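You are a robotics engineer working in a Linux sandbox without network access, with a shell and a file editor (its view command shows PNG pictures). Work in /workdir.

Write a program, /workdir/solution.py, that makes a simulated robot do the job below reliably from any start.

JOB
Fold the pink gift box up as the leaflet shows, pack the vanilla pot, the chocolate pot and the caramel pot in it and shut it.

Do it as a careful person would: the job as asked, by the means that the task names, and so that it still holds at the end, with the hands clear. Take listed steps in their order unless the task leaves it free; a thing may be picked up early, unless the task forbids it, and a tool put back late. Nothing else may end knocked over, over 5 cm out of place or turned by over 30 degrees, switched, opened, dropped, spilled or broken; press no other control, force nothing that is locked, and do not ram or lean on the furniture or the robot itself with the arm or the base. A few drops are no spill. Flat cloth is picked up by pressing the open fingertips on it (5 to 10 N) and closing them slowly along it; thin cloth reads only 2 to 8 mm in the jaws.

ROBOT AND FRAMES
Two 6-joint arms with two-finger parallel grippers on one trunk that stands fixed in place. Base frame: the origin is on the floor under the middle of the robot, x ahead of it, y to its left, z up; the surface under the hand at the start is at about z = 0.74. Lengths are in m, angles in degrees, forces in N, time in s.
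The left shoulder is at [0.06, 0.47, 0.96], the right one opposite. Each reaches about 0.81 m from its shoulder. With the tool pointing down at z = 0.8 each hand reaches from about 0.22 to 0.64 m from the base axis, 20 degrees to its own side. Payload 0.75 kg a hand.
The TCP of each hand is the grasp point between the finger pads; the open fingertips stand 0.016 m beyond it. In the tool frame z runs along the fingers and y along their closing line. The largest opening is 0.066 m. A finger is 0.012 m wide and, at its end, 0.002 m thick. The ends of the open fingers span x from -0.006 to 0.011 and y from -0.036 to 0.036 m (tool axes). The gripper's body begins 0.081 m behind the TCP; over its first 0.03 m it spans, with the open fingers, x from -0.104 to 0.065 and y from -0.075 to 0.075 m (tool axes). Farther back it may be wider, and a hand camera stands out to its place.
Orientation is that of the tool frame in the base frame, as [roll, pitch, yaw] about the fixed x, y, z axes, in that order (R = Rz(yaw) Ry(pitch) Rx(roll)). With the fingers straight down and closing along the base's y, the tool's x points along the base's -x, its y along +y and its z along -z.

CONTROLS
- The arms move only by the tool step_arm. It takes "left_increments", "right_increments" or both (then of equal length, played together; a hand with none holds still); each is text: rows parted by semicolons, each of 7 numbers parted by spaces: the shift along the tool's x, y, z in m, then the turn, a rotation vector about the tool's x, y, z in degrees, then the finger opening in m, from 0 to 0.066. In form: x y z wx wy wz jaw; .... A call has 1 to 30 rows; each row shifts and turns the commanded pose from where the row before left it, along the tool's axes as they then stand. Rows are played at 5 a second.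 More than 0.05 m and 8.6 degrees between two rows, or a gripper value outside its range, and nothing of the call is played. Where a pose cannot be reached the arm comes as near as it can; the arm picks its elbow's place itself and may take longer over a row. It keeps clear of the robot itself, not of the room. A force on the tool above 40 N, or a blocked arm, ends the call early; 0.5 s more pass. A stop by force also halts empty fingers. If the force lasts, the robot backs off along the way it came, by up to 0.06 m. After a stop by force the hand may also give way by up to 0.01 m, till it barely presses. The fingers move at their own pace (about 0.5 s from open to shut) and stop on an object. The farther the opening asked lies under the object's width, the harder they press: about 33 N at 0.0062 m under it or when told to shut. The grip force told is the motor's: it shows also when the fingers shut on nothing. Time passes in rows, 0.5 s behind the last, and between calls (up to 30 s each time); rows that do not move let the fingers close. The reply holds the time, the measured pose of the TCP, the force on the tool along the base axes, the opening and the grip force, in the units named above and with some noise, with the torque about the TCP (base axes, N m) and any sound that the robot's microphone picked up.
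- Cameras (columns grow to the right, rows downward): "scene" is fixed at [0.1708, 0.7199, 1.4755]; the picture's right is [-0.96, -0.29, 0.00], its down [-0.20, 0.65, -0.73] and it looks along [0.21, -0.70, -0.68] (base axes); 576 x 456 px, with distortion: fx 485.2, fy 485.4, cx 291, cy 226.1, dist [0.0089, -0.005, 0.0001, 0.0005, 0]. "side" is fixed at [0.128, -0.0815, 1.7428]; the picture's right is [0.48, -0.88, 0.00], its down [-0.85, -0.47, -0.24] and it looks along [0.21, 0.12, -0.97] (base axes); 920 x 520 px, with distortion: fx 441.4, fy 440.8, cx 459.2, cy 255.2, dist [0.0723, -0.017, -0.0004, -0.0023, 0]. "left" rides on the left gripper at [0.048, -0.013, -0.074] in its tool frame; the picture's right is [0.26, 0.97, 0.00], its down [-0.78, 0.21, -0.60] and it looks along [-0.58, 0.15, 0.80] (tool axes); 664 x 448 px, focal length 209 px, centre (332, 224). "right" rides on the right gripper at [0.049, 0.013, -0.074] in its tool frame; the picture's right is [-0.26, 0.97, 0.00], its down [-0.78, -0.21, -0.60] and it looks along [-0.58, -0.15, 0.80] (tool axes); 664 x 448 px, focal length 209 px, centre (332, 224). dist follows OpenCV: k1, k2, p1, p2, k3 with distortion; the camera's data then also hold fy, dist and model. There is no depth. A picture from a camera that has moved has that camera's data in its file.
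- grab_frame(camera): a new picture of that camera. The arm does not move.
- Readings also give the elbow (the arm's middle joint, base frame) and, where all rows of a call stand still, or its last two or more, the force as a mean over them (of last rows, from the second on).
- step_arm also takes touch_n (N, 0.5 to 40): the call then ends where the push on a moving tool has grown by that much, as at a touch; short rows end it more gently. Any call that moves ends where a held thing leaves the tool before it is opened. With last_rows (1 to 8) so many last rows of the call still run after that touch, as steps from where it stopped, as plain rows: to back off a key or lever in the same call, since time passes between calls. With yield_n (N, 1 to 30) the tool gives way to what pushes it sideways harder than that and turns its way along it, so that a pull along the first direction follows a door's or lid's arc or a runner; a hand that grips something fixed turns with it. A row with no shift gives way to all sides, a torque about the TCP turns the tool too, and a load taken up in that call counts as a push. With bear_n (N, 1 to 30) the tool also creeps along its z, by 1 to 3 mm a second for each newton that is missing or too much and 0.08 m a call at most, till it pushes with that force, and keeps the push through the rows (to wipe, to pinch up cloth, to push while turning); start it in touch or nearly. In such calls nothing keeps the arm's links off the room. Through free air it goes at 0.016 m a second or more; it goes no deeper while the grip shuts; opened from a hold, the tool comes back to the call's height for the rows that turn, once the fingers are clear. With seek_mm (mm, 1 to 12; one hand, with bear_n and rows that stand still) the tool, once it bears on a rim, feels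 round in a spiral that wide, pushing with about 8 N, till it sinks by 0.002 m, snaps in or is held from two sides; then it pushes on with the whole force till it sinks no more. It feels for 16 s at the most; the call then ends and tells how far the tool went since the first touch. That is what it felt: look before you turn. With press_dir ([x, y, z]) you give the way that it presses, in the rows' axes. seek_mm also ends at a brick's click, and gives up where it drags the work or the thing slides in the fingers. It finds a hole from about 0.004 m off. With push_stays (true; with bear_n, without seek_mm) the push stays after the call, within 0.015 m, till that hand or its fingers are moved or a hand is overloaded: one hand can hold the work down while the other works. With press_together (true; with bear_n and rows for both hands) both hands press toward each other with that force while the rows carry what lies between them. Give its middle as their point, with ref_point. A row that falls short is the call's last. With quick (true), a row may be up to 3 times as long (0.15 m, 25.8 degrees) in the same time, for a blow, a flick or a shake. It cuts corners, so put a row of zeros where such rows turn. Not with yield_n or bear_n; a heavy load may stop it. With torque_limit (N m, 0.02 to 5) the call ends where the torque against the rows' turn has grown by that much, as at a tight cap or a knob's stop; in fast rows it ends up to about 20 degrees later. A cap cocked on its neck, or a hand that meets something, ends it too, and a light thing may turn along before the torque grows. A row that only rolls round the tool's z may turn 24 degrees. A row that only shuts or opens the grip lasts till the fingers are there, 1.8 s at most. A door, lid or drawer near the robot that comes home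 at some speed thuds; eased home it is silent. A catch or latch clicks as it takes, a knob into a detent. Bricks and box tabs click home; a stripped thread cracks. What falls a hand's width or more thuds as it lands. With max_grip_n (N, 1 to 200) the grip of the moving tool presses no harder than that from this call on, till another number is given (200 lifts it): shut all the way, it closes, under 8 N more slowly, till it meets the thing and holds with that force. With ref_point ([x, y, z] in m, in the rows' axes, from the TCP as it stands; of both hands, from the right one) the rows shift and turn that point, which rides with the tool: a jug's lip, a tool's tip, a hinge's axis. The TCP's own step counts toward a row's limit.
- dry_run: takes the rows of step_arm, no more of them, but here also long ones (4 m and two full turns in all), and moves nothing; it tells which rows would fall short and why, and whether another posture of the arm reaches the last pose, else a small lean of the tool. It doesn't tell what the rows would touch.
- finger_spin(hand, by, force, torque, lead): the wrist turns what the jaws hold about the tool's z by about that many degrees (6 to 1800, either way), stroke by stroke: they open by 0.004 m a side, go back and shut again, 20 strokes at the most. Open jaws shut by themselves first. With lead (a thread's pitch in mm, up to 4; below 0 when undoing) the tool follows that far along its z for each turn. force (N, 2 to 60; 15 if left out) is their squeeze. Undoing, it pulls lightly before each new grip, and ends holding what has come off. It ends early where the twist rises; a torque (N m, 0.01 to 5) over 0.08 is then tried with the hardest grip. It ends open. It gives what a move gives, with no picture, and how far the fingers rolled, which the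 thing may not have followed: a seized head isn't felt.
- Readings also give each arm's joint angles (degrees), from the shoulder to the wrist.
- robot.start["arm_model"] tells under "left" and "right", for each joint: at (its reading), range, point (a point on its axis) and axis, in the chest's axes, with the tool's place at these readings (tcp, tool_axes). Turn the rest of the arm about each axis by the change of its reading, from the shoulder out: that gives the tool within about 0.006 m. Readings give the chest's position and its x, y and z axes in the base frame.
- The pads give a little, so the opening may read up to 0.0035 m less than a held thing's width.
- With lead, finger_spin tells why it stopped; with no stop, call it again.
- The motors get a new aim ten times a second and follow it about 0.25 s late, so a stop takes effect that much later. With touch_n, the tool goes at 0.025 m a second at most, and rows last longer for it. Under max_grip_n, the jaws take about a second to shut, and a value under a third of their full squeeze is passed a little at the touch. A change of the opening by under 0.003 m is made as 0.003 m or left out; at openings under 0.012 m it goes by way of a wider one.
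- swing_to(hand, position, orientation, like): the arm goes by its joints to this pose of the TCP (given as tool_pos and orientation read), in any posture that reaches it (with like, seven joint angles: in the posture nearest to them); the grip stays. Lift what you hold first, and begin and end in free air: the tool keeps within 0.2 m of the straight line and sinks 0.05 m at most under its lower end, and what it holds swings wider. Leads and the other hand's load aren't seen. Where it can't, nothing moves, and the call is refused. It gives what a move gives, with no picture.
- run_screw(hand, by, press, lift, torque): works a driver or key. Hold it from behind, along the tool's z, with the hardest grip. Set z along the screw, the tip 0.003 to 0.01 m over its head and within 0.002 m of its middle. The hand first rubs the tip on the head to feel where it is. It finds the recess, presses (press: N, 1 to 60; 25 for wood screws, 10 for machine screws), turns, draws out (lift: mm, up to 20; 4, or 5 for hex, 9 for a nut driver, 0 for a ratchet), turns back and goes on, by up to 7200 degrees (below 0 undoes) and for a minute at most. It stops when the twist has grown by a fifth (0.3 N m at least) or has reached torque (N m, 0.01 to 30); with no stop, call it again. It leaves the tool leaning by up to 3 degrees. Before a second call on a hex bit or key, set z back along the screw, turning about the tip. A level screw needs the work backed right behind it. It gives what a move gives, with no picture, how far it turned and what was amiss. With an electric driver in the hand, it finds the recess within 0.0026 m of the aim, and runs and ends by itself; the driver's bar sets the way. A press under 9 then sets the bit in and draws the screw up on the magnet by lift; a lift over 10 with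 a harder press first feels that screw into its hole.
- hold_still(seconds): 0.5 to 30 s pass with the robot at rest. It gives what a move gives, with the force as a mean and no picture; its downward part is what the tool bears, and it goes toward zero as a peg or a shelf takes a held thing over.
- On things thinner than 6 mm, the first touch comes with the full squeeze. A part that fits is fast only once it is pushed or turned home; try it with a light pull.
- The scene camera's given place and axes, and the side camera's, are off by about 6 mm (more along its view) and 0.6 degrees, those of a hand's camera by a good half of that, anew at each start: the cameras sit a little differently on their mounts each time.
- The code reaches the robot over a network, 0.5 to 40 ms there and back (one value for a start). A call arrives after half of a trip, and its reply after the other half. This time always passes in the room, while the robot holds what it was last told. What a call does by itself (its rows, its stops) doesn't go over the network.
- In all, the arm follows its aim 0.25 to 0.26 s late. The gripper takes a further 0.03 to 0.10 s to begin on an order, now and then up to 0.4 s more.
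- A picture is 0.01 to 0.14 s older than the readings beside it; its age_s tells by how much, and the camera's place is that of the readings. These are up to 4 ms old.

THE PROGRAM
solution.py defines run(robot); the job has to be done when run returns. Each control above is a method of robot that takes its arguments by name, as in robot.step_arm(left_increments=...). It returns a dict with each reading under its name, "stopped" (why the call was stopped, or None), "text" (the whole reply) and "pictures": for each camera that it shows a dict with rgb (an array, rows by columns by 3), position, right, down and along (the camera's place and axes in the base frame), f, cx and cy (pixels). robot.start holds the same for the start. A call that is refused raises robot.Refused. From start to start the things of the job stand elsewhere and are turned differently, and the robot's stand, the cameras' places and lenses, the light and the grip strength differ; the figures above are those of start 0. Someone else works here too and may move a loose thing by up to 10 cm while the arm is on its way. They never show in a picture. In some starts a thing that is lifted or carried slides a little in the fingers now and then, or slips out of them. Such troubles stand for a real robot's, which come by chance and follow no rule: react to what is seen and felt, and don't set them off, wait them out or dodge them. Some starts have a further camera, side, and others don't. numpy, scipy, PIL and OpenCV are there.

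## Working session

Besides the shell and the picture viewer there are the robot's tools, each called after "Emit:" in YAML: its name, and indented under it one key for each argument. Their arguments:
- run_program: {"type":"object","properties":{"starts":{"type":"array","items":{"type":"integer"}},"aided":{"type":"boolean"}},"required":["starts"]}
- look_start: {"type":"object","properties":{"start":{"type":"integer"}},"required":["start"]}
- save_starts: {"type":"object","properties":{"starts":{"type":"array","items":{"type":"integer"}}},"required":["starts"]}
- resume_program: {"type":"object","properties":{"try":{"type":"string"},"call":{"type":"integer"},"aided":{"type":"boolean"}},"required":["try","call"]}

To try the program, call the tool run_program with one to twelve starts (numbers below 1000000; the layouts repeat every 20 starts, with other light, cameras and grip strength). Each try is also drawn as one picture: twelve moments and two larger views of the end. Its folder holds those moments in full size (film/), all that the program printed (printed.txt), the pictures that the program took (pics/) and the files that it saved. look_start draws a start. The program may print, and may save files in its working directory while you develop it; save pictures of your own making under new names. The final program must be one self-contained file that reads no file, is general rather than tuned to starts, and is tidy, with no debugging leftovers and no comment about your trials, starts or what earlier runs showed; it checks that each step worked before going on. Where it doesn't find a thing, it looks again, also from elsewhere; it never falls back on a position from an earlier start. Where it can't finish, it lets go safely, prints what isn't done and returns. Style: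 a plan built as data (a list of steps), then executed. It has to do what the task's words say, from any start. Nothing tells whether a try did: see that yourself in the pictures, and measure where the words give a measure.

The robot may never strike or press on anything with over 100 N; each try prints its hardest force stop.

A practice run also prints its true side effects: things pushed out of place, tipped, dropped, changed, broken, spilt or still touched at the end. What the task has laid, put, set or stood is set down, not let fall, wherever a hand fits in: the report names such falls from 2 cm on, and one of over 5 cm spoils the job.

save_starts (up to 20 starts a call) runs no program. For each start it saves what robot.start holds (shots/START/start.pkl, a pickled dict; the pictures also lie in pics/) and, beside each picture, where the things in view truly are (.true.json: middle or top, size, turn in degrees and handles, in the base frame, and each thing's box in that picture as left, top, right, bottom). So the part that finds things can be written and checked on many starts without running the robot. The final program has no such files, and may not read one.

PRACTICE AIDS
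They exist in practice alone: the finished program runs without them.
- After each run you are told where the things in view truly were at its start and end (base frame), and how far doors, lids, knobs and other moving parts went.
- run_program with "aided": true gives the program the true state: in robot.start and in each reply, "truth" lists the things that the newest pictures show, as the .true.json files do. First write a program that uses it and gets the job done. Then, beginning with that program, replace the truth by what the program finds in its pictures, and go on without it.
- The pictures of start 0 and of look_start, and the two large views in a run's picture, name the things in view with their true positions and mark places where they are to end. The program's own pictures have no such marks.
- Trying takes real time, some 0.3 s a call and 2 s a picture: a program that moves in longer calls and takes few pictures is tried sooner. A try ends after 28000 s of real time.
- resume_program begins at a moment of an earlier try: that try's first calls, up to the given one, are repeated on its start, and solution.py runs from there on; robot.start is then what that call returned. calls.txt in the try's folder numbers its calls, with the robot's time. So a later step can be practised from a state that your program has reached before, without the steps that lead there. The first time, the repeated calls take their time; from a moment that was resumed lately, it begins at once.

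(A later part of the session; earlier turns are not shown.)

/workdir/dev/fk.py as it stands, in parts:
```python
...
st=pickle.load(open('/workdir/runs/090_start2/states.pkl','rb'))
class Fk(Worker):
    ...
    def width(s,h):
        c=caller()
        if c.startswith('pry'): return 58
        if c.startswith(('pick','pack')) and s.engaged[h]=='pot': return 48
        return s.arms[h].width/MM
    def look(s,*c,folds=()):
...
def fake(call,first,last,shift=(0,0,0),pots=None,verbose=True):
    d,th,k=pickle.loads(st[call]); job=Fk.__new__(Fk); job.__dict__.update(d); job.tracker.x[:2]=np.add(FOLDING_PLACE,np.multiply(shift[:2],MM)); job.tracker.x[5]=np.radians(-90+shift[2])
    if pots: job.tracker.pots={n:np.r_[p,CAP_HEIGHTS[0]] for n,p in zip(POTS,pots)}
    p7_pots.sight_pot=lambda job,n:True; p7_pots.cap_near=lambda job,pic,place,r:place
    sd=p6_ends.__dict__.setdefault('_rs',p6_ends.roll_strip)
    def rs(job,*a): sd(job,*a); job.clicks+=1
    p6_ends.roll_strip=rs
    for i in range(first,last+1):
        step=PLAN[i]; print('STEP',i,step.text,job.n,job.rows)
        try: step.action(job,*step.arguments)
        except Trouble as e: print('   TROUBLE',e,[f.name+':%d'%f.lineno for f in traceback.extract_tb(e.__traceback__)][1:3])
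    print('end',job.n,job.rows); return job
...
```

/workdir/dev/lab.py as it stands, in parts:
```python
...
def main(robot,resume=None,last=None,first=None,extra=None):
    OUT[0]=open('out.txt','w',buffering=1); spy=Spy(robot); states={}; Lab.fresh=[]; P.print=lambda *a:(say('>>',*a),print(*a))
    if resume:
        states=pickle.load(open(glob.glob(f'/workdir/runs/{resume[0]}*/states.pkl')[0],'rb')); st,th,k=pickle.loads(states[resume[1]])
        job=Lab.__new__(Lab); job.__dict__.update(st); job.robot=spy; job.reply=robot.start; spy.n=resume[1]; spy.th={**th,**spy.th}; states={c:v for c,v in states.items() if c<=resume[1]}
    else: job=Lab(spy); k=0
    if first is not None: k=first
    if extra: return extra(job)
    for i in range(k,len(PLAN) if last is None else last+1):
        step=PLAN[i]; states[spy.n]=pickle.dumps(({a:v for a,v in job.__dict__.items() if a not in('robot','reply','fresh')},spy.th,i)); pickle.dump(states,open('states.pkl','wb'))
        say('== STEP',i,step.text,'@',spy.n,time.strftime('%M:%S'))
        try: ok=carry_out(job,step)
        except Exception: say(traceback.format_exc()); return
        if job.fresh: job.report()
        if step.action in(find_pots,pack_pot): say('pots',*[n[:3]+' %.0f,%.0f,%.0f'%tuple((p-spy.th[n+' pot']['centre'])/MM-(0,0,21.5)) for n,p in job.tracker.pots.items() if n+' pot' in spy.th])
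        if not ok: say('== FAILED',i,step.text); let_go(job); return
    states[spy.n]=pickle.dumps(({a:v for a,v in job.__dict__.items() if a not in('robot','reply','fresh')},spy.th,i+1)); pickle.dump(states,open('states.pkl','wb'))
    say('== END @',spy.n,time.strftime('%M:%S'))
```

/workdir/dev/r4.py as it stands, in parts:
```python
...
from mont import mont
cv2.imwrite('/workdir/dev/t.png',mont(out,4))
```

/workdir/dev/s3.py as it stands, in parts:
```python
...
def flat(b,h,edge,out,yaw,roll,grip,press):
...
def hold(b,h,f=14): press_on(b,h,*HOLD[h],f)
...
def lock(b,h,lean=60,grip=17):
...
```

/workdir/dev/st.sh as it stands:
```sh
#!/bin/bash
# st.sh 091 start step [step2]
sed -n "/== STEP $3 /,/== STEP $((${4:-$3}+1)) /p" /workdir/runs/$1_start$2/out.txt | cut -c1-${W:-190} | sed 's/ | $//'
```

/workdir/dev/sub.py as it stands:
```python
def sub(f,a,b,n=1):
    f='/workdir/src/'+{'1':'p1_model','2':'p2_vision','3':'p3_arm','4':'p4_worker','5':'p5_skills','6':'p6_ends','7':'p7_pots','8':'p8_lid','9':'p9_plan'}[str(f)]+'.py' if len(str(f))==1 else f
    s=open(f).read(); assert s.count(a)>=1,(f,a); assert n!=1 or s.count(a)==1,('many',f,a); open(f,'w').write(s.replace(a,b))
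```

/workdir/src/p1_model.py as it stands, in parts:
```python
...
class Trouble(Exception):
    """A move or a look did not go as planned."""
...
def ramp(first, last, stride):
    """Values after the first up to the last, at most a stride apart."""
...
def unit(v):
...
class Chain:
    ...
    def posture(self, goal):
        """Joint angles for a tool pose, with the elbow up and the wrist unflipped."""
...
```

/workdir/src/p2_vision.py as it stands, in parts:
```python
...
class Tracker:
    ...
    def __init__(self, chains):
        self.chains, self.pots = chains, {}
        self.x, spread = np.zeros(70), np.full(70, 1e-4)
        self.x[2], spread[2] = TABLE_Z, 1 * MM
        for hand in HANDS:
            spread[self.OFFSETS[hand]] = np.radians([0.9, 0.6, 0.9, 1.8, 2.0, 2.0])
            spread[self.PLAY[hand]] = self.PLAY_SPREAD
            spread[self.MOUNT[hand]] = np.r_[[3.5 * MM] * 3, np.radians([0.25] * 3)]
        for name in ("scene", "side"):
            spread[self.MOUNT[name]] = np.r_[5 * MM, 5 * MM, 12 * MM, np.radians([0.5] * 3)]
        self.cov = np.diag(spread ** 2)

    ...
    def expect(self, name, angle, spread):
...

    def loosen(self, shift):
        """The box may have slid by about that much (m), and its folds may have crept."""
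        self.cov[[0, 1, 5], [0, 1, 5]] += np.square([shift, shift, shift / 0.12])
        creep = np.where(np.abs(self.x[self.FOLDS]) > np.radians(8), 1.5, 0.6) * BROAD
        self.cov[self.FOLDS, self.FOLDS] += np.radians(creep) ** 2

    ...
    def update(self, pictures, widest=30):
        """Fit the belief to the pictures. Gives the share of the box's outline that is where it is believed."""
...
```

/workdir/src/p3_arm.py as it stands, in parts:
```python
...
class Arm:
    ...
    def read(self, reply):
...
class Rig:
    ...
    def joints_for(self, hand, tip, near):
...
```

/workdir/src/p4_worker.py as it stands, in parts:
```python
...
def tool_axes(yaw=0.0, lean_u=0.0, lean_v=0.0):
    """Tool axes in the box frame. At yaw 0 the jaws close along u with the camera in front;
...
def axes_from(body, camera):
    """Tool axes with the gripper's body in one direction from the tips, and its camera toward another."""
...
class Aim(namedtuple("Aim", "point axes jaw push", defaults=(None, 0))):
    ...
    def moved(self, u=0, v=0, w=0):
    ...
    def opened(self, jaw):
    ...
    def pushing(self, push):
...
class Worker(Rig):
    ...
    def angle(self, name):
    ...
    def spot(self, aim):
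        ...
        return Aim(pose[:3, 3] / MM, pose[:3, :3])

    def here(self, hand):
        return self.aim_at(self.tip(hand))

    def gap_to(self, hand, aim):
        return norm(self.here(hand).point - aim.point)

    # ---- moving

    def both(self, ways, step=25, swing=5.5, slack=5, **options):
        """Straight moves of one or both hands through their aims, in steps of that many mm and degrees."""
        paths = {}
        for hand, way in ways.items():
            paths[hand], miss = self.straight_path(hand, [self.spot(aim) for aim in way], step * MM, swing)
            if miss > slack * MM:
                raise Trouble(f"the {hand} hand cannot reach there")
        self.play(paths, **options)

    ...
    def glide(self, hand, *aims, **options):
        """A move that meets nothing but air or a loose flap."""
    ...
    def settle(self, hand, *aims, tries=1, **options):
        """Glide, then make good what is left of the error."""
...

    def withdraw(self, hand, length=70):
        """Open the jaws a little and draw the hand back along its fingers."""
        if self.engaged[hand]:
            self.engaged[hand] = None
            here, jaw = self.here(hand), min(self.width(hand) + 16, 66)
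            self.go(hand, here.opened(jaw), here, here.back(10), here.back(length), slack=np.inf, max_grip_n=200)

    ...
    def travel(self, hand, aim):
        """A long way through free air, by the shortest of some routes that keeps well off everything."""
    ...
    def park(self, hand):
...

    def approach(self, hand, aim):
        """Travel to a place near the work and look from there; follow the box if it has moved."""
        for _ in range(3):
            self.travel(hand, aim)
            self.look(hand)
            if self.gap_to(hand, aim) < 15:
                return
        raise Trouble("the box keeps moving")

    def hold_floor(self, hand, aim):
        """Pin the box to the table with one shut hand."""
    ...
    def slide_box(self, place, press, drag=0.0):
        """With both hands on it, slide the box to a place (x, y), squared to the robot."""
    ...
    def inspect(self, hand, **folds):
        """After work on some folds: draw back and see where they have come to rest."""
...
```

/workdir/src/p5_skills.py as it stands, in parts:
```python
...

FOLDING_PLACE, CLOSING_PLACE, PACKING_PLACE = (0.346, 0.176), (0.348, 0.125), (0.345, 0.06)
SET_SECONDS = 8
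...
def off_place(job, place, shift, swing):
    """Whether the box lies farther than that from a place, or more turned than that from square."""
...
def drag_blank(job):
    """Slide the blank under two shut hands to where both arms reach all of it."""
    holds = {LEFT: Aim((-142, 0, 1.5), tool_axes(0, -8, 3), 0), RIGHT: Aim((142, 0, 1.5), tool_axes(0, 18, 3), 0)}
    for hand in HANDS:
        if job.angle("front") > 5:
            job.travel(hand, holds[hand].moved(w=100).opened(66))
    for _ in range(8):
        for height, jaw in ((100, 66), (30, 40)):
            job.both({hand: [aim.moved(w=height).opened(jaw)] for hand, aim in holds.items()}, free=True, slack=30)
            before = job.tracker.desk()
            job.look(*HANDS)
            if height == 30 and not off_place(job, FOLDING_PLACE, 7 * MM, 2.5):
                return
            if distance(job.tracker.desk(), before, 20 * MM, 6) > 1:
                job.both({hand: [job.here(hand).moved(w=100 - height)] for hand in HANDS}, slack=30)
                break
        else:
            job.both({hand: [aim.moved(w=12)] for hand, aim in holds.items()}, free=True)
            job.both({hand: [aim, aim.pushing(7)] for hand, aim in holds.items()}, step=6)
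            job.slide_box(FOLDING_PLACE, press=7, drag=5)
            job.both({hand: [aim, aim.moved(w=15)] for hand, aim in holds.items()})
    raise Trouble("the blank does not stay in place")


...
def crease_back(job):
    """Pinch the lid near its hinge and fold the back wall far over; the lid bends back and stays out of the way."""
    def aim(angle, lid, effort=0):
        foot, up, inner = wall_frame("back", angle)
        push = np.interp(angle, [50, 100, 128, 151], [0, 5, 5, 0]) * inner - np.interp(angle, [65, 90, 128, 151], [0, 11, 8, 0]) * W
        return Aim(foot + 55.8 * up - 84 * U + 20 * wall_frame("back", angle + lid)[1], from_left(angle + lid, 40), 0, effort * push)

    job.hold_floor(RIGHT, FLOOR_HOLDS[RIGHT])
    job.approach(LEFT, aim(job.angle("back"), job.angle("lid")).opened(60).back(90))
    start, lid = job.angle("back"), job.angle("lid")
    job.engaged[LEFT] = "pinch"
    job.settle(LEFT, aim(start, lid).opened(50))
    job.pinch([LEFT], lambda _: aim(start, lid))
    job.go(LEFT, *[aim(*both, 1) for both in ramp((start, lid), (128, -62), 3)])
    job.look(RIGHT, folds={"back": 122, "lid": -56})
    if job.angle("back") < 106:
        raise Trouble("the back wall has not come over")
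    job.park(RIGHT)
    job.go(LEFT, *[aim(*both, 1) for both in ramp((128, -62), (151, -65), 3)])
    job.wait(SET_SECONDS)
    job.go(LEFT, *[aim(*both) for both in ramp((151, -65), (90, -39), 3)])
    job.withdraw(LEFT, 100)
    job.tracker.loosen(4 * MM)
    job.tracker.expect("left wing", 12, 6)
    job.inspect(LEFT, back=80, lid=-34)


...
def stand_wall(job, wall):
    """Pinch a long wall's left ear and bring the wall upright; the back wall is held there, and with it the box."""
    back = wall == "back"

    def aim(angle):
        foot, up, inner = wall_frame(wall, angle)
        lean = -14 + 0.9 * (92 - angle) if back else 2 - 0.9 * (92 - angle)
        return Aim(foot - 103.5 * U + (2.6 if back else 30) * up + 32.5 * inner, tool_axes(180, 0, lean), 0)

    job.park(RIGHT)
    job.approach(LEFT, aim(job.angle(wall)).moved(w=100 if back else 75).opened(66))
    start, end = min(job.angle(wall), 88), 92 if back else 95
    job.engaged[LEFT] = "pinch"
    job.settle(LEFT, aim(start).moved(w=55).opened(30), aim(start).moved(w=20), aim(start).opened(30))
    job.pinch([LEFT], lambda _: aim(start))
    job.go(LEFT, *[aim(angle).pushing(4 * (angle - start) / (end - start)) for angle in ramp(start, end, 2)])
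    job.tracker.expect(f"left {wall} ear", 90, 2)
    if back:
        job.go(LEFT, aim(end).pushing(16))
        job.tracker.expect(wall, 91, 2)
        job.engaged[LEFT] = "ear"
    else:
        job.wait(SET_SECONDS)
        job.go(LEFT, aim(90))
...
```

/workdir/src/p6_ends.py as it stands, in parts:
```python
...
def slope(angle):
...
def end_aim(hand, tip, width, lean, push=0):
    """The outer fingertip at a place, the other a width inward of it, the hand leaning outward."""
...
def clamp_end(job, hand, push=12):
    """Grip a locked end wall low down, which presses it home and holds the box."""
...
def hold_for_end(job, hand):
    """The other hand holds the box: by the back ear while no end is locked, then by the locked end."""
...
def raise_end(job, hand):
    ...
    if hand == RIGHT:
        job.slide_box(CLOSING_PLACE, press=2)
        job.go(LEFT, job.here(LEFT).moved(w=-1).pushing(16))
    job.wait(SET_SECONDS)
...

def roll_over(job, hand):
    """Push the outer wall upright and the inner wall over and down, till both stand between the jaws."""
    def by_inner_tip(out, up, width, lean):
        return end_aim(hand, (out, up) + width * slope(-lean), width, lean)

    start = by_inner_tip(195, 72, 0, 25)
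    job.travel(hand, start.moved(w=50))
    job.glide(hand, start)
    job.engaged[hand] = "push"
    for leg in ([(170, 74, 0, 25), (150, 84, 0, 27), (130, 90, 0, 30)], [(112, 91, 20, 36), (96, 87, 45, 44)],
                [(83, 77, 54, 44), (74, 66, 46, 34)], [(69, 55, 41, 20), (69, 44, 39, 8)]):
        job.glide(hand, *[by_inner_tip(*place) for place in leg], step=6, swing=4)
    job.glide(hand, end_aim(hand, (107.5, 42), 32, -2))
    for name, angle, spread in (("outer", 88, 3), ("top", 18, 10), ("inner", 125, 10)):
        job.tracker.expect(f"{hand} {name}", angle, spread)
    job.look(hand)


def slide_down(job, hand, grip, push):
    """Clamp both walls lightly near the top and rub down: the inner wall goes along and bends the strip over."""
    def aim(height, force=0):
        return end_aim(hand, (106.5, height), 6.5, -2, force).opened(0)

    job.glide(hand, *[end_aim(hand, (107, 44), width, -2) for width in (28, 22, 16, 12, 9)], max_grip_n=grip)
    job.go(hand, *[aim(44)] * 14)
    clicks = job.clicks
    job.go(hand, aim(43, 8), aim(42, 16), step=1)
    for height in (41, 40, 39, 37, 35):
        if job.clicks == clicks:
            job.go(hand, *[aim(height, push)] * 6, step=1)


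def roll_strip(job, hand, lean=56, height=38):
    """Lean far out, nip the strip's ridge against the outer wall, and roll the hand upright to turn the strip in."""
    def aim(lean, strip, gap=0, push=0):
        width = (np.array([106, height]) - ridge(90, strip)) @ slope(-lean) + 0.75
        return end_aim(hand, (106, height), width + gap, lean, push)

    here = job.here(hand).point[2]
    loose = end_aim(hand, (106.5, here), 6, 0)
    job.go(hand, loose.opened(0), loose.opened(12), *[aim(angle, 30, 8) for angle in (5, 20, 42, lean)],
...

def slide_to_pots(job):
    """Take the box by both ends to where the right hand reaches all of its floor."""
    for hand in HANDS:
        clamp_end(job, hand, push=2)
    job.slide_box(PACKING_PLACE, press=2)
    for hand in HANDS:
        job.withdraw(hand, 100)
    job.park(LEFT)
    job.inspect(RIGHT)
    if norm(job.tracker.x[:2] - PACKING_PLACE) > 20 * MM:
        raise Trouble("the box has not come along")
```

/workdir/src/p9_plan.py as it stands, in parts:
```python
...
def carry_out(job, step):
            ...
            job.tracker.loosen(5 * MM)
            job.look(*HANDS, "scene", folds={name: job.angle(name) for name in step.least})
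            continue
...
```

```bash
cd /workdir; W=200 dev/st.sh 091 4 16 | tail -12; cat > /tmp/e.py <<'EOF'
import sys; sys.path.insert(0,'/workdir/dev')
from sub import sub
# tracker: settled folds
sub(2,"""        self.chains, self.pots = chains, {}
""","""        self.chains, self.pots, self.loose = chains, {}, BROAD.copy()
""")
sub(2,"""    def loosen(self, shift):
        \"\"\"The box may have slid by about that much (m), and its folds may have crept.\"\"\"""","""    def lock(self, name, angle):
        self.expect(name, angle, 0.7)
        self.loose[INDEX[name] - 1] = False

    def bent_folds(self):
        return [p.name for p, loose in zip(PANELS[1:], self.loose) if loose and abs(self.angle(p.name)) > 8]

    def loosen(self, shift):
        \"\"\"The box may have slid by about that much (m), and its loose folds may have crept.\"\"\"""")
sub(2,"1.5, 0.6) * BROAD","1.5, 0.6) * self.loose")
# worker
sub(4,"""    def withdraw(self, hand, length=70):
        \"\"\"Open the jaws a little and draw the hand back along its fingers.\"\"\"""","""    def bear_down(self, hand, aim, reading):
        \"\"\"Push down harder and harder, till the force reads that much or something clicks.\"\"\"
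        push, clicks = 12, self.clicks
        for _ in range(5):
            self.go(hand, *[aim.pushing(push)] * 4)
            missing = reading - norm(self.arms[hand].force)
            if missing < 2 or self.clicks > clicks:
                break
            push += min(0.6 * missing, 7)

    def withdraw(self, hand, length=70, wider=16):
        \"\"\"Open the jaws a little and draw the hand back along its fingers.\"\"\"""")
sub(4,"min(self.width(hand) + 16, 66)","min(self.width(hand) + wider, 66)")
sub(4,"""    # ---- moving

""","""    def reaches(self, hand, aim):
        pose = self.spot(aim).pose
        return self.joints_for(hand, pose, self.chains[hand].posture(pose @ inv(TIP)))[1] < MM

    # ---- moving

""")
# drag
sub(5,"""    holds = {LEFT: Aim((-142, 0, 1.5), tool_axes(0, -8, 3), 0), RIGHT: Aim((142, 0, 1.5), tool_axes(0, 18, 3), 0)}
    for hand in HANDS:
        if job.angle("front") > 5:
            job.travel(hand, holds[hand].moved(w=100).opened(66))
    for _ in range(8):
        for height""","""    def hold(hand):
        aims = [Aim((142 * SIDE[hand], 0, 1.5), tool_axes(0, lean * SIDE[hand], 3), 0)
                for lean in ((8, 20, 32) if hand == LEFT else (18, 26, 34, 42))]
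        return next((aim for aim in aims if job.reaches(hand, aim.moved(w=100))), aims[-1])

    for hand in HANDS:
        if job.angle("front") > 5:
            job.travel(hand, hold(hand).moved(w=100).opened(66))
    for _ in range(8):
        holds = {hand: hold(hand) for hand in HANDS}
        for height""")
# crease_back
sub(5,"""    job.look(RIGHT, folds={"back": 122, "lid": -56})
    if job.angle("back") < 106:
        raise Trouble("the back wall has not come over")
""","")
sub(5,"[0, 5, 5, 0]) * inner","[0, 4.5, 4, 0]) * inner")
sub(5,"""ramp((151, -65), (90, -39), 3)])
    job.withdraw(LEFT, 100)""","""ramp((151, -65), (82, -37), 3)])
    job.withdraw(LEFT, 100, wider=48)""")
sub(5,"job.inspect(LEFT, back=80, lid=-34)","job.inspect(LEFT, back=80, lid=-37)")
# stand_wall
sub(5,"(2.6 if back else 30) * up","(9 if back else 30) * up")
sub(5,"""    job.approach(LEFT, aim(job.angle(wall)).moved(w=100 if back else 75).opened(66))
    start, end = min(job.angle(wall), 88), 92 if back else 95
    job.engaged[LEFT] = "pinch"
    job.settle(LEFT, aim(start).moved(w=55).opened(30), aim(start).moved(w=20), aim(start).opened(30))
""","""    job.approach(LEFT, aim(job.angle(wall)).moved(w=95 if back else 75).opened(66), folds=(wall, f"left {wall} ear"))
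    start, end = min(job.angle(wall), 88), 95
    job.engaged[LEFT] = "pinch"
    job.settle(LEFT, *[aim(start).moved(w=height).opened(32) for height in (55, 20, 0)])
""")
sub(5,"""        job.go(LEFT, aim(end).pushing(16))
        job.tracker.expect(wall, 91, 2)""","""        job.go(LEFT, job.here(LEFT).pushing(14))
        job.tracker.expect(wall, 92, 2)""")
sub(4,"""    def approach(self, hand, aim):
        \"\"\"Travel to a place near the work and look from there; follow the box if it has moved.\"\"\"
        for _ in range(3):
            self.travel(hand, aim)
            self.look(hand)""","""    def approach(self, hand, aim, folds=()):
        \"\"\"Travel to a place near the work and look from there; follow the box if it has moved.\"\"\"
        for _ in range(3):
            self.travel(hand, aim)
            self.look(hand, folds={name: self.angle(name) for name in folds})""")
sub(9,"""folds={name: job.angle(name) for name in step.least})""","""folds={name: job.angle(name) for name in {*step.least, *job.tracker.bent_folds()}})""")
s=open('/workdir/src/p6_ends.py').read()
a=s.index('def slide_down'); b=s.index('def slide_to_pots')
s=s[:a]+'''def press_strip(job, hand):
    """One finger keeps the outer wall upright while the other swings round over the ridge and presses the strip flat."""
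    def aim(swing, height):
        out = SIDE[hand] * U
        across = V * sin(swing) - out * cos(swing)
        span = 66 * (across * cos(18) + W * sin(18))
        keeper = (107.5 + 6 * sin(swing)) * out - 31 * sin(swing) * V + (height - span[2]) * W
        return Aim(keeper + span / 2, axes_from(W * cos(18) - across * sin(18), SIDE[hand] * np.cross(W, across)), 66)

    swings = [0, *ramp(0, 78, 10)]
    upright = end_aim(hand, (107, job.here(hand).point[2]), 7, 0)
    job.go(hand, upright.opened(16), upright, end_aim(hand, (107.5, 44), 24, 0).opened(24))
    job.glide(hand, *[end_aim(hand, (107.5, 46), width, 18 * width / 66) for width in (34, 44, 55, 66)],
              *[aim(swing, 68) for swing in swings])
    job.settle(hand, aim(78, 66))
    job.go(hand, aim(78, 60), aim(78, 59).pushing(4), step=3)
    job.bear_down(hand, aim(78, 58), 35)
    job.go(hand, aim(78, 59), aim(78, 68))
    job.glide(hand, *[aim(swing, 68) for swing in swings[::-1]], end_aim(hand, (107.5, 44), 45, 8))


def squeeze_end(job, hand):
    """Slide down beside the double wall and squeeze it: that bends the strip half way and brings the tab to its slot."""
    job.glide(hand, *[end_aim(hand, (107.5, height), width, 0) for height, width in ((36, 32), (26, 28), (20, 20), (18, 12))],
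              max_grip_n=200)
    shut = end_aim(hand, (106.5, 18), 6, 0).opened(0)
    job.go(hand, *[shut] * 5, *[shut.moved(w=-2).pushing(12)] * 10)


def lock_end(job, hand):
    """Roll the inner wall over, then squeeze the end and press its strip in turn, till the tab clicks into the floor."""
    hold_for_end(job, hand)
    if hand == RIGHT:
        job.go(LEFT, job.here(LEFT).pushing(6))
    clicks = job.clicks
    roll_over(job, hand)
    for action in (squeeze_end, press_strip) * 4:
        if job.clicks == clicks:
            action(job, hand)
    job.withdraw(hand)
    if job.clicks == clicks:
        job.inspect(hand, **{hand + " outer": 70, hand + " top": 70, hand + " inner": 80})
        raise Trouble("the tab has not clicked")
    for name in ("outer", "top", "inner", "front ear", "back ear"):
        job.tracker.lock(f"{hand} {name}", {"top": 94, "inner": 86}.get(name, 89.5))
    for name in ("front", "back"):
        job.tracker.lock(name, 89.5)
    job.inspect(hand)


'''+s[b:]
open('/workdir/src/p6_ends.py','w').write(s)
sub(6,"job.go(LEFT, job.here(LEFT).moved(w=-1).pushing(16))","job.go(LEFT, job.here(LEFT).pushing(14))")
sub('/workdir/dev/fk.py',"""    sd=p6_ends.__dict__.setdefault('_rs',p6_ends.roll_strip)""","""    sd=p6_ends.__dict__.setdefault('_rs',p6_ends.press_strip)""")
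sub('/workdir/dev/fk.py',"p6_ends.roll_strip=rs","p6_ends.press_strip=rs")
sub('/workdir/dev/fk.py',"job.__dict__.update(d);","job.__dict__.update(d); job.tracker.loose=BROAD.copy();")
EOF
python3 /tmp/e.py; cd dev; time python3 fk.py 2 19 2>&1 | tail -90
```

```text
487 slide_down:99 r 103,-0,44 e-3.2,6.9,14.7 j9.0/0 | rbe=130 ri=55 ro=69 rt=58
488 slide_down:100 r 103,-0,44 e-2.6,6.6,14.5 j0.0/23 | rbe=127 ri=60 rt=53
489 TEXT ['stopped in row 20 (right hand): the force on the tool passed its limit at 42 N (the readings are from after the stop); the command']
491 slide_down:102 r 103,-0,42 e-3.0,5.2,18.2 j0.0/0 | rbe=100 ri=66 ro=60 rt=49
>>   lock the right end wall: stopped in row 20 (right hand): the force on the tool passed its limit at 42 N (the readings are from after the stop); the commanded pose is now the measured one
492 let_go:45 l -105,3,72 e0.3,0.4,1.7 j16.8/0
494 let_go:45 l -248,-83,161 e0.2,1.3,1.9 j66.0/0 | B=84 F=89
495 let_go:45 r 98,-18,126 e1.3,-4.8,-7.8 j16.1/0 | box 382,130,741 -102 t0 B=81 rbe=90 ri=68 ro=52 rt=46
496 let_go:45 r 289,-24,181 e-2.5,-3.4,-6.1 j66.0/0
498 let_go:45 r 289,-24,181 e0.4,-1.1,0.3 j66.0/0
501 look carry_out:61 l 117/121 r 60/98 s 47/90 err -1,7,1.0 ro 91!!(52) rt 19!!(46) ri 125!!(68)
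== FAILED 16 lock the right end wall
STEP 2 slide the blank between the hands 0 0
STEP 3 start the front wall 6 13
STEP 4 raise the front wall 21 134
   fold_front:121 7 hands/base 12
   fold_front:123 2 hands/base 12
   fold_front:124 1 hands/base 12
   fold_front:127 45 hands/base 4
   fold_front:129 14 hands/base 4
STEP 5 start the left wing 32 211
STEP 6 start the left end 44 300
STEP 7 start the right end 56 392
   pry:76 8 r gap=-11
STEP 8 lift the back wall 70 517
   raise_back:151 2 l gap=4
STEP 9 raise the back wall 84 658
   crease_back:175 8 r gap=-4
   crease_back:179 7 l gap=-3
STEP 10 fold in the left back ear 98 780
STEP 11 fold in the left front ear 114 872
STEP 12 fold in the right back ear 127 920
   fold_ear:203 8 r gap=-4
STEP 13 fold in the right front ear 145 1030
STEP 14 stand the front wall upright 158 1079
   stand_wall:227 8 l gap=-0
   stand_wall:227 45 hands/base 11
   stand_wall:230 4 hands/base 11
   stand_wall:231 6 hands/base 11
STEP 15 raise the right end wall 171 1176
STEP 16 lock the right end wall 191 1286
STEP 17 raise the left end wall 216 1445
   raise_end:57 7 l gap=5
STEP 18 lock the left end wall 234 1554
STEP 19 slide the box to the pots 258 1711
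   slide_to_pots:150 7 l gap=1
   slide_to_pots:150 7 r gap=1
end 270 1772
real	0m25.749s
user	0m25.400s
sys	0m0.173s
```

```bash
cd /workdir; W=170 dev/st.sh 091 4 16 | grep -E "^(41[5-9]|42[0-9]|43[0-9]|44[0-9]|45[0-9]|46[0-9]|47[0-9]|48[0-6]|>>)" | grep -v -E "slide_down:105|roll_strip:122"
```

```text
415 roll_strip:118 r 98,0,50 e2.1,-1.0,-3.9 j29.2/0
416 roll_strip:119 r 100,0,47 e0.0,-1.0,2.1 j15.9/22 F4,-4,23 | ri=96 rt=65
423 roll_strip:126 r 103,-0,45 e-0.7,-2.1,0.0 j29.4/0 | ri=87 rt=75
424 lock_end:139 r 102,-23,112 e-1.9,-0.6,6.6 j45.5/0 | ri=80 rt=72
425 lock_end:147 r 100,-24,118 e0.1,-0.5,0.8 j65.5/0 | ri=78 rt=71
427 look lock_end:147 r 136/146 s 193/197 err -2,4,0.6 ro 90(90) rt 46!!(71) ri 101!!(78)
>>   lock the right end wall: the tab has not clicked
428 let_go:45 l -103,2,73 e0.2,0.9,-0.3 j16.8/0 | lbe=87 lo=0 rbe=88 rfe=89 ri=72 ro=52 rt=42
430 let_go:45 l -258,-41,161 e0.3,1.4,1.6 j66.0/0 | B=81
431 let_go:45 r 282,-46,181 e0.9,1.4,1.9 j65.5/0
434 look carry_out:61 l 125/128 r 70/101 s 51/83 err -2,7,0.8 ro 89!!(52) ri 101!!(72)
435 stand_wall:225 l -103,19,106 e0.2,0.4,-0.1 j66.0/0
436 look stand_wall:225 l 101/149 err -0,6,0.4
437 stand_wall:228 l -104,19,6 e-2.2,-1.1,-1.0 j29.9/0 | box 369,128,741 -95 t0
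438 stand_wall:228 l -103,19,6 e-0.4,-0.5,-1.2 j29.9/0
439 stand_wall:229 l -104,19,6 e1.5,0.7,0.6 j0.9/29
440 stand_wall:230 l -103,18,2 e-0.3,2.3,3.2 j0.9/30 F3,5,3 | box 370,126,741 -94 t0 F=90 lfe=86
441 stand_wall:233 l -103,18,2 e-0.8,1.5,1.4 j0.9/29 F0,1,24 | F=92
442 roll_over:82 r 195,0,122 e-3.2,2.4,2.3 j0.0/23
443 roll_over:83 r 195,-0,72 e0.5,-1.7,-1.5 j0.0/22
444 roll_over:87 r 130,-0,90 e0.6,-3.2,-1.9 j0.0/22
445 roll_over:87 r 112,-0,71 e0.9,0.1,-0.5 j45.1/0
446 roll_over:87 r 93,0,53 e-0.4,7.1,16.9 j46.2/0 | rbe=112 ri=41 ro=58 rt=73
447 roll_over:87 r 88,-0,41 e-6.0,7.6,20.6 j37.7/0 | rbe=134 ri=52 ro=70 rt=59
448 roll_over:88 r 92,-0,41 e-8.3,7.4,17.5 j31.5/0 | rbe=137 ro=72
451 look roll_over:91 r 6/188 l 8/70 s 12/198 err -14,7,5.0 F 87(92) lfe 90(85) rbe 91!!(137) ro 88!!(72) rt 16!!(59) ri 122!!(51)
452 slide_down:99 r 103,-0,44 e-5.2,4.6,15.0 j9.7/2 | rbe=122 ri=64 ro=66 rt=50
453 slide_down:100 r 103,-0,44 e-6.6,4.2,14.8 j0.0/12 | rbe=115 ri=67 ro=62 rt=48
454 TEXT ['stopped in row 20 (right hand): the force on the tool passed its limit at 43 N (the readings are from after the stop); the command']
456 slide_down:102 r 103,-0,42 e-6.2,4.1,17.1 j0.0/0 | ri=70 rt=45
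>>   lock the right end wall: stopped in row 20 (right hand): the force on the tool passed its limit at 43 N (the readings are from after the stop); the commanded pose is
457 let_go:45 l -105,4,72 e1.5,0.3,-0.6 j16.8/0 | rbe=116
459 let_go:45 l -258,-41,161 e-0.7,2.1,-1.9 j66.0/0 | B=84 F=89
460 let_go:45 r 97,-19,125 e-0.7,-7.8,-9.5 j16.1/0 | box 366,131,741 -96 t0 B=81 rbe=89 ro=52
461 let_go:45 r 282,-50,181 e-1.7,-6.6,-7.0 j66.0/0
463 let_go:45 r 282,-50,181 e0.7,-3.4,-4.2 j66.0/0
466 look carry_out:61 l 113/114 r 12/43 s 72/94 err -2,7,0.6 ro 79!!(52) rt 15!!(45) ri 122!!(70)
468 stand_wall:225 l -103,19,106 e1.5,0.9,1.1 j66.0/0
469 look stand_wall:225 l 115/151 err -0,5,0.1 rt 15!!(45)
470 stand_wall:228 l -104,19,7 e-2.2,-0.1,1.4 j29.9/0 | box 382,130,741 -102 t0
471 stand_wall:228 l -104,19,7 e-0.0,-0.6,-1.4 j29.9/0
472 stand_wall:229 l -103,19,7 e0.2,-0.3,-0.8 j0.9/28 | box 383,126,741 -101 t0
473 stand_wall:230 l -103,18,2 e0.4,4.0,4.2 j0.9/29 F2,6,2
474 stand_wall:233 l -103,18,2 e-0.2,2.3,1.3 j0.9/29 F-1,1,20 | F=92
475 roll_over:82 r 195,0,122 e-1.0,-4.8,-4.3 j0.0/21
477 roll_over:82 r 195,-0,122 e0.7,0.8,1.1 j0.0/21
478 roll_over:83 r 195,-0,72 e-1.4,-0.2,-0.7 j0.0/21
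479 roll_over:87 r 130,-0,90 e1.3,-2.2,-1.3 j0.0/21
480 roll_over:87 r 112,-0,71 e1.7,1.1,-0.8 j45.1/0
481 roll_over:87 r 93,-0,53 e-6.0,7.0,17.9 j45.3/0 | rbe=134 ri=49 ro=68 rt=64
482 roll_over:87 r 88,-0,41 e-6.0,7.1,19.8 j37.5/0 | rbe=150 ri=47 ro=73 rt=65
483 roll_over:88 r 92,-0,41 e-5.9,7.0,16.8 j31.1/0 | rbe=148
486 look roll_over:91 r 7/170 l 1/72 s 10/174 err -16,9,5.8 lfe 89(84) rbe 92!!(147) ro 88!!(72) rt 19!!(65) ri 125!!(47)
>>   lock the right end wall: stopped in row 20 (right hand): the force on the tool passed its limit at 42 N (the readings are from after the stop); the commanded pose is
```

```bash
cd /workdir/dev; cat > r5.py <<'EOF'
from fk import *
d,th,k=pickle.loads(st[6]); job=Fk.__new__(Fk); job.__dict__.update(d); job.tracker.x[22:46]=0; job.tracker.x[5]=-np.pi/2
print(np.degrees(job.chains[RIGHT].limits).T)
def aim(hand,swing,width,height,inw=16,fr=20):
    out=SIDE[hand]*U; body=W-np.tan(np.radians(inw))*out-np.tan(np.radians(fr))*V
    across=out*cos(swing)+V*sin(swing); span=width*unit(across-W*(across@body))
    near=(100.8-4.8*sin(swing))*out-28*sin(swing)*V+height*W
    return Aim(near+span/2,axes_from(body,-SIDE[hand]*np.cross(body,span)),width)
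for y in (.125,.10,.08,.06):
  job.tracker.x[:2]=.346,y
  for hand in HANDS:
    for sw in (0,45,85):
        a=aim(hand,sw,66,38); pose=job.spot(a).pose; q,m=job.joints_for(hand,pose,job.chains[hand].posture(pose@inv(TIP)))
        print(y,hand,sw,np.degrees(q),'%.1f'%(m/MM),a.axes[:,0].round(2)*10, a.point*2-np.array([SIDE[hand]*(100.8-4.8*sin(sw)),-28*sin(sw),38]))
EOF
python3 r5.py
```

```text
[[-175. -104.    2. -175. -105. -175.]
 [ 175.   70.  178.  175.  126.  175.]]
0.125 left 0 [ 51.1  20.3 121.4 -36.9  44.4  76.5] 0.0 [-0.9 -9.4 -3.2] [-164.2    0.    56.2]
0.125 left 45 [ 52.6  21.4 118.3 -35.3  46.6  33. ] 0.0 [-7.2 -6.9 -0.5] [-139.8   22.6   65.6]
0.125 left 85 [ 54.6  23.9 114.5 -34.2  48.5  -3.4] 0.0 [-9.6 -1.7  2.1] [-101.4   33.4   61.9]
0.125 right 0 [ 67.3  54.9  54.3 -24.3  79.   71. ] 0.0 [ 0.9 -9.4 -3.2] [164.2   0.   56.2]
0.125 right 45 [ 67.9  58.9  45.6 -24.   83.5  26.6] 0.0 [ 7.2 -6.9 -0.5] [139.8  22.6  65.6]
0.125 right 85 [ 68.7  67.   29.9 -23.7  90.7 -12.6] 0.0 [ 9.6 -1.7  2.1] [101.4  33.4  61.9]
0.1 left 0 [ 53.5  22.8 116.8 -35.   47.   76.5] 0.0 [-0.9 -9.4 -3.2] [-164.2    0.    56.2]
0.1 left 45 [ 54.9  23.9 113.5 -33.6  49.3  33. ] 0.0 [-7.2 -6.9 -0.5] [-139.8   22.6   65.6]
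0.1 left 85 [ 56.7  26.5 109.4 -32.5  51.2  -3.6] 0.0 [-9.6 -1.7  2.1] [-101.4   33.4   61.9]
0.1 right 0 [ 66.3  49.6  64.9 -25.   73.8  72.3] 0.0 [ 0.9 -9.4 -3.2] [164.2   0.   56.2]
0.1 right 45 [ 66.9  52.6  58.1 -24.6  77.4  28.4] 0.0 [ 7.2 -6.9 -0.5] [139.8  22.6  65.6]
0.1 right 85 [ 67.7  57.9  48.2 -24.1  82.   -9.7] 0.0 [ 9.6 -1.7  2.1] [101.4  33.4  61.9]
0.08 left 0 [ 55.3  24.9 112.9 -33.6  49.2  76.4] 0.0 [-0.9 -9.4 -3.2] [-164.2    0.    56.2]
0.08 left 45 [ 56.6  26.1 109.4 -32.3  51.5  32.9] 0.0 [-7.2 -6.9 -0.5] [-139.8   22.6   65.6]
0.08 left 85 [ 58.2  28.8 105.1 -31.3  53.5  -3.8] 0.0 [-9.6 -1.7  2.1] [-101.4   33.4   61.9]
0.08 right 0 [ 65.4  45.9  72.1 -25.7  70.2  73.2] 0.0 [ 0.9 -9.4 -3.2] [164.2   0.   56.2]
0.08 right 45 [ 66.   48.5  66.2 -25.1  73.5  29.4] 0.0 [ 7.2 -6.9 -0.5] [139.8  22.6  65.6]
0.08 right 85 [ 67.   52.9  58.  -24.6  77.3  -8.3] 0.0 [ 9.6 -1.7  2.1] [101.4  33.4  61.9]
0.06 left 0 [ 57.   27.  108.8 -32.3  51.4  76.3] 0.0 [-0.9 -9.4 -3.2] [-164.2    0.    56.2]
0.06 left 45 [ 58.1  28.4 105.2 -31.2  53.8  32.8] 0.0 [-7.2 -6.9 -0.5] [-139.8   22.6   65.6]
0.06 left 85 [ 59.6  31.1 100.6 -30.2  55.9  -4. ] 0.0 [-9.6 -1.7  2.1] [-101.4   33.4   61.9]
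0.06 right 0 [ 64.4  42.6  78.5 -26.4  67.   73.9] 0.0 [ 0.9 -9.4 -3.2] [164.2   0.   56.2]
0.06 right 45 [ 65.2  44.9  73.2 -25.8  70.   30.2] 0.0 [ 7.2 -6.9 -0.5] [139.8  22.6  65.6]
0.06 right 85 [ 66.1  48.9  66.  -25.2  73.3  -7.3] 0.0 [ 9.6 -1.7  2.1] [101.4  33.4  61.9]
```

```bash
cd /workdir; cat > /tmp/e.py <<'EOF'
import sys; sys.path.insert(0,'/workdir/dev')
from sub import sub
s=open('/workdir/src/p6_ends.py').read()
a=s.index('def roll_over'); b=s.index('def slide_to_pots')
s=s[:a]+'''def roll_over(job, hand):
    """Push the outer wall upright and the inner wall over and down, then squeeze the two together."""
    def by_inner_tip(out, up, width, lean):
        return end_aim(hand, (out, up) + width * slope(-lean), width, lean)

    if job.angle(hand + " inner") < 50:
        legs = [[(195, 72, 0, 25)], [(170, 74, 0, 25), (150, 84, 0, 27), (130, 90, 0, 30)],
                [(112, 91, 20, 36), (96, 87, 45, 44)], [(83, 77, 54, 44), (74, 66, 46, 34)]]
    else:
        legs = [[(122, 78, 60, 44)], [(92, 82, 60, 44), (71, 77, 54, 40)]]
    job.travel(hand, by_inner_tip(*legs[0][0]).moved(w=50))
    job.engaged[hand] = "push"
    for leg in legs + [[(69, 55, 41, 20), (69, 44, 39, 8)]]:
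        job.glide(hand, *[by_inner_tip(*place) for place in leg], step=6, swing=4)
    job.glide(hand, *[end_aim(hand, (107.5, 38), width, 0) for width in (32, 26, 20, 15, 10)])
    job.go(hand, *[end_aim(hand, (106.8, 38), 6, 0).opened(0)] * 6, max_grip_n=200)
    if not 4 < job.width(hand) < 8:
        raise Trouble("the double wall is not between the fingers")


def press_strip(job, hand):
    """The inner finger keeps the inner wall over its slot while the outer one swings up on the ridge and presses it down."""
    out, clicks = SIDE[hand] * U, job.clicks

    def aim(swing, width, height, share=1, reach=0):
        body = unit(W - share * 0.29 * out - (0.3 + share * 0.17) * V) + 0.0
        across = out * cos(swing + reach) + V * sin(swing + reach)
        span = width * unit(across * body[2] - W * (across @ body))
        inner = (100.8 + reach - 4.8 * sin(swing)) * out - 15 * sin(swing) * V + height * W
        return Aim(inner + span / 2, axes_from(body, SIDE[hand] * np.cross(span, body)), width, 4 * out)

    job.go(hand, aim(0, 6, 38, 0).opened(0))
    job.go(hand, *[aim(swing, np.interp(swing, [0, 55], [10, 58]), np.interp(swing, [30, 70], [38, 42]), min(swing / 25, 1))
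                   for swing in ramp(0, 84, 4)], aim(84, 58, 42))
    job.go(hand, aim(84, 58, 36), aim(84, 58, 35).pushing(3 * out - 6 * W), step=2)
    for reach in (2, 4, 0):
        if job.clicks == clicks:
            job.go(hand, *[aim(84, 58, 34, reach=reach).pushing(2 * out - 8 * W)] * 4)
            job.bear_down(hand, aim(84, 58, 33, reach=reach), 34)
    job.go(hand, aim(84, 58, 34).pushing(0), aim(84, 58, 42, reach=-4).pushing(0), job.here(hand).moved(w=25).pushing(0))


def lock_end(job, hand):
    """Roll the inner wall over and press the strip down till the tab clicks into the floor."""
    rests = {LEFT: Aim((-140, 0, 1.5), tool_axes(0, -12, 3), 0, 12), RIGHT: Aim((104, 0, 57.5), tool_axes(-90, 18, -5), 0, 12)}
    tracker, clicks = job.tracker, job.clicks
    hold_for_end(job, hand)
    if hand == RIGHT:
        job.go(LEFT, job.here(LEFT).pushing(6))
    try:
        roll_over(job, hand)
        for name, angle in (("outer", 89), ("top", 50), ("inner", 130)):
            tracker.expect(f"{hand} {name}", angle, 2)
        job.hold_floor(OTHER[hand], rests[OTHER[hand]])
        press_strip(job, hand)
    finally:
        for name, angle in (("outer", 52), ("top", 40), ("inner", 72)):
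            tracker.expect(f"{hand} {name}", angle, 6)
    if job.clicks == clicks:
        raise Trouble("the tab has not clicked")
    for name, angle in (("outer", 89.5), ("top", 92), ("inner", 88), ("front ear", 90), ("back ear", 90)):
        tracker.lock(f"{hand} {name}", angle)
    for name in ("front", "back"):
        tracker.lock(name, 89.5)
    job.inspect(hand)


'''+s[b:]
open('/workdir/src/p6_ends.py','w').write(s)
sub(6," + 0.0\n","\n")
sub(5,"FOLDING_PLACE, CLOSING_PLACE, PACKING_PLACE = (0.346, 0.176), (0.348, 0.125), (0.345, 0.06)","FOLDING_PLACE, PACKING_PLACE = (0.346, 0.176), (0.346, 0.06)")
sub(6,"job.slide_box(CLOSING_PLACE, press=2)","job.slide_box(PACKING_PLACE, press=2)")
sub(6,'''    """Take the box by both ends to where the right hand reaches all of its floor."""
    for hand in HANDS:
        clamp_end(job, hand, push=2)
    job.slide_box(PACKING_PLACE, press=2)
    for hand in HANDS:
        job.withdraw(hand, 100)
    job.park(LEFT)
    job.inspect(RIGHT)
    if norm(job.tracker.x[:2] - PACKING_PLACE) > 20 * MM:
        raise Trouble("the box has not come along")
''','''    """Take the box by both ends to where the right hand reaches all of its floor, unless it stands there."""
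    if off_place(job, PACKING_PLACE, 16 * MM, 5):
        for hand in HANDS:
            clamp_end(job, hand, push=2)
        job.slide_box(PACKING_PLACE, press=2)
        for hand in HANDS:
            job.withdraw(hand, 100)
        job.inspect(RIGHT)
        if off_place(job, PACKING_PLACE, 20 * MM, 7):
            raise Trouble("the box has not come along")
''')
sub(4,"""        for _ in range(5):
            self.go(hand, *[aim.pushing(push)] * 4)""","""        for _ in range(5):
            self.go(hand, *[aim.pushing(push)] * 4)""")
sub('/workdir/dev/fk.py',"""        if c.startswith('pry'): return 58""","""        if c.startswith('pry'): return 58
        if c.startswith('roll_over'): return 6""")
sub('/workdir/dev/lab.py',"job.__dict__.update(st); job.robot=spy;","job.__dict__.update(st); job.tracker.__dict__.setdefault('loose',BROAD.copy()); job.robot=spy;")
EOF
python3 /tmp/e.py; cd dev; time python3 fk.py 2 27 2>&1 | sed -n '/STEP 14/,$p'
```

```text
STEP 14 stand the front wall upright 158 1079
   stand_wall:227 8 l gap=-0
   stand_wall:227 45 hands/base 11
   stand_wall:230 4 hands/base 11
   stand_wall:231 6 hands/base 11
STEP 15 raise the right end wall 171 1176
STEP 16 lock the right end wall 191 1299
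   lock_end:129 7 l gap=5
   lock_end:140 6 r gap=1
STEP 17 raise the left end wall 229 1548
   raise_end:57 8 l gap=-1
STEP 18 lock the left end wall 247 1645
   lock_end:129 8 r gap=1
   lock_end:140 6 l gap=1
STEP 19 slide the box to the pots 284 1881
STEP 20 pack the vanilla pot 284 1881
   pick_pot:84 8 r gap=1
STEP 21 pack the chocolate pot 300 1991
STEP 22 pack the caramel pot 314 2055
STEP 23 fold the lid's wings 328 2121
STEP 24 fold the tuck flap 346 2228
STEP 25 put the wings inside the end walls 358 2314
STEP 26 put the tuck flap inside the front wall 372 2383
   enter_tuck:123 6 l gap=2
   enter_tuck:130 6 r gap=-9 hands/base 3
STEP 27 press the lid shut 390 2460
   press_lid:136 5 r gap=3 hands/base 3
   press_lid:140 6 r gap=-3
end 399 2512
real	0m45.388s
user	0m45.085s
sys	0m0.133s
```

```bash
cd /workdir; cat > solution.py <<'EOF'
import sys; sys.path.insert(0,'/workdir/dev')
import lab
def run(robot): lab.main(robot,last=1)
EOF
```

```text
(no output)
```

Emit:
run_program:
  starts: [0]
  aided: true

```text
start 0: the program ran to its end; ended at 4 s after 6 calls; force stops 0; side effects: none; picture: runs/092_start0/film.png
truly, at the start (base frame, m): pink gift box middle [0.31, 0.139, 0.741], turned -91.0 degrees; vanilla pot middle [0.292, -0.182, 0.771], turned -89.0 degrees; pink gift box inside top [0.314, 0.139, 0.742], turned -91.0 degrees; chocolate pot middle [0.379, -0.161, 0.771], turned -77.0 degrees; caramel pot middle [0.467, -0.141, 0.771], turned -65.0 degrees; pink gift box back wall middle [0.389, 0.137, 0.741], turned to -0.0 degrees (shut 90.0, open 0.0); pink gift box front wall middle [0.231, 0.14, 0.741], turned to 0.0 degrees (shut 90.0, open 0.0); pink gift box left outer wall middle [0.312, 0.273,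 0.741], turned to -0.0 degrees (shut 90.0, open 0.0); pink gift box left back ear middle [0.39, 0.263, 0.741], turned to 0.0 degrees (shut 90.0, open 0.0); pink gift box left front ear middle [0.235, 0.266, 0.741], turned to -0.0 degrees (shut 90.0, open 0.0); pink gift box right outer wall middle [0.307, 0.005, 0.741], turned to -0.0 degrees (shut 90.0, open 0.0); pink gift box lid middle [0.467, 0.136, 0.741], turned to -0.0 degrees (shut 90.0, open 0.0); pink gift box left wall top middle [0.313, 0.303, 0.741], turned to -0.0 degrees (shut 90.0, open 0.0); pink gift box right back ear middle [0.385, 0.012, 0.741], turned to 0.0 degrees (shut 90.0, open 0.0); pink gift box right front ear middle [0.23, 0.015, 0.741], turned to -0.0 degrees (shut 90.0, open 0.0); pink gift box right wall top middle [0.307, -0.026, 0.741], turned to -0.0 degrees (shut 90.0, open 0.0)
truly, at the end (base frame, m): pink gift box middle [0.31, 0.139, 0.741], turned -91.0 degrees; vanilla pot middle [0.292, -0.182, 0.771], turned -89.0 degrees; pink gift box inside top [0.314, 0.139, 0.742], turned -91.0 degrees; chocolate pot middle [0.379, -0.161, 0.771], turned -77.0 degrees; caramel pot middle [0.467, -0.141, 0.771], turned -65.0 degrees; pink gift box back wall middle [0.389, 0.137, 0.741], turned to -0.0 degrees (shut 90.0, open 0.0); pink gift box front wall middle [0.231, 0.14, 0.741], turned to 0.0 degrees (shut 90.0, open 0.0); pink gift box left outer wall middle [0.312, 0.273, 0.741], turned to -0.0 degrees (shut 90.0, open 0.0); pink gift box left back ear middle [0.39, 0.263, 0.741], turned to 0.0 degrees (shut 90.0, open 0.0); pink gift box left front ear middle [0.235, 0.266, 0.741], turned to -0.0 degrees (shut 90.0, open 0.0); pink gift box right outer wall middle [0.307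, 0.005, 0.741], turned to -0.0 degrees (shut 90.0, open 0.0); pink gift box lid middle [0.467, 0.136, 0.741], turned to -0.0 degrees (shut 90.0, open 0.0); pink gift box left wall top middle [0.313, 0.303, 0.741], turned to -0.0 degrees (shut 90.0, open 0.0); pink gift box right back ear middle [0.385, 0.012, 0.741], turned to 0.0 degrees (shut 90.0, open 0.0); pink gift box right front ear middle [0.23, 0.015, 0.741], turned to -0.0 degrees (shut 90.0, open 0.0); pink gift box right wall top middle [0.307, -0.026, 0.741], turned to -0.0 degrees (shut 90.0, open 0.0)
truly, parts that move: pink gift box back wall turns from 90 (shut) to 0 (open) degrees: -0 at the start, -0 to -0 on the way, -0 at the end; pink gift box front wall turns from 90 (shut) to 0 (open) degrees: 0 at the start, 0 to 0 on the way, 0 at the end; pink gift box left outer wall turns from 90 (shut) to 0 (open) degrees: -0 at the start, -0 to -0 on the way, -0 at the end; pink gift box left back ear turns from 90 (shut) to 0 (open) degrees: 0 at the start, 0 to 0 on the way, 0 at the end; pink gift box left front ear turns from 90 (shut) to 0 (open) degrees: -0 at the start, -0 to -0 on the way, -0 at the end; pink gift box right outer wall turns from 90 (shut) to 0 (open) degrees: -0 at the start, -0 to -0 on the way, -0 at the end; pink gift box lid turns from 90 (shut) to 0 (open) degrees: -0 at the start, -0 to -0 on the way, -0 at the end; pink gift box left wall top turns from 90 (shut) to 0 (open) degrees: -0 at the start, -0 to -0 on the way, -0 at the end
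```

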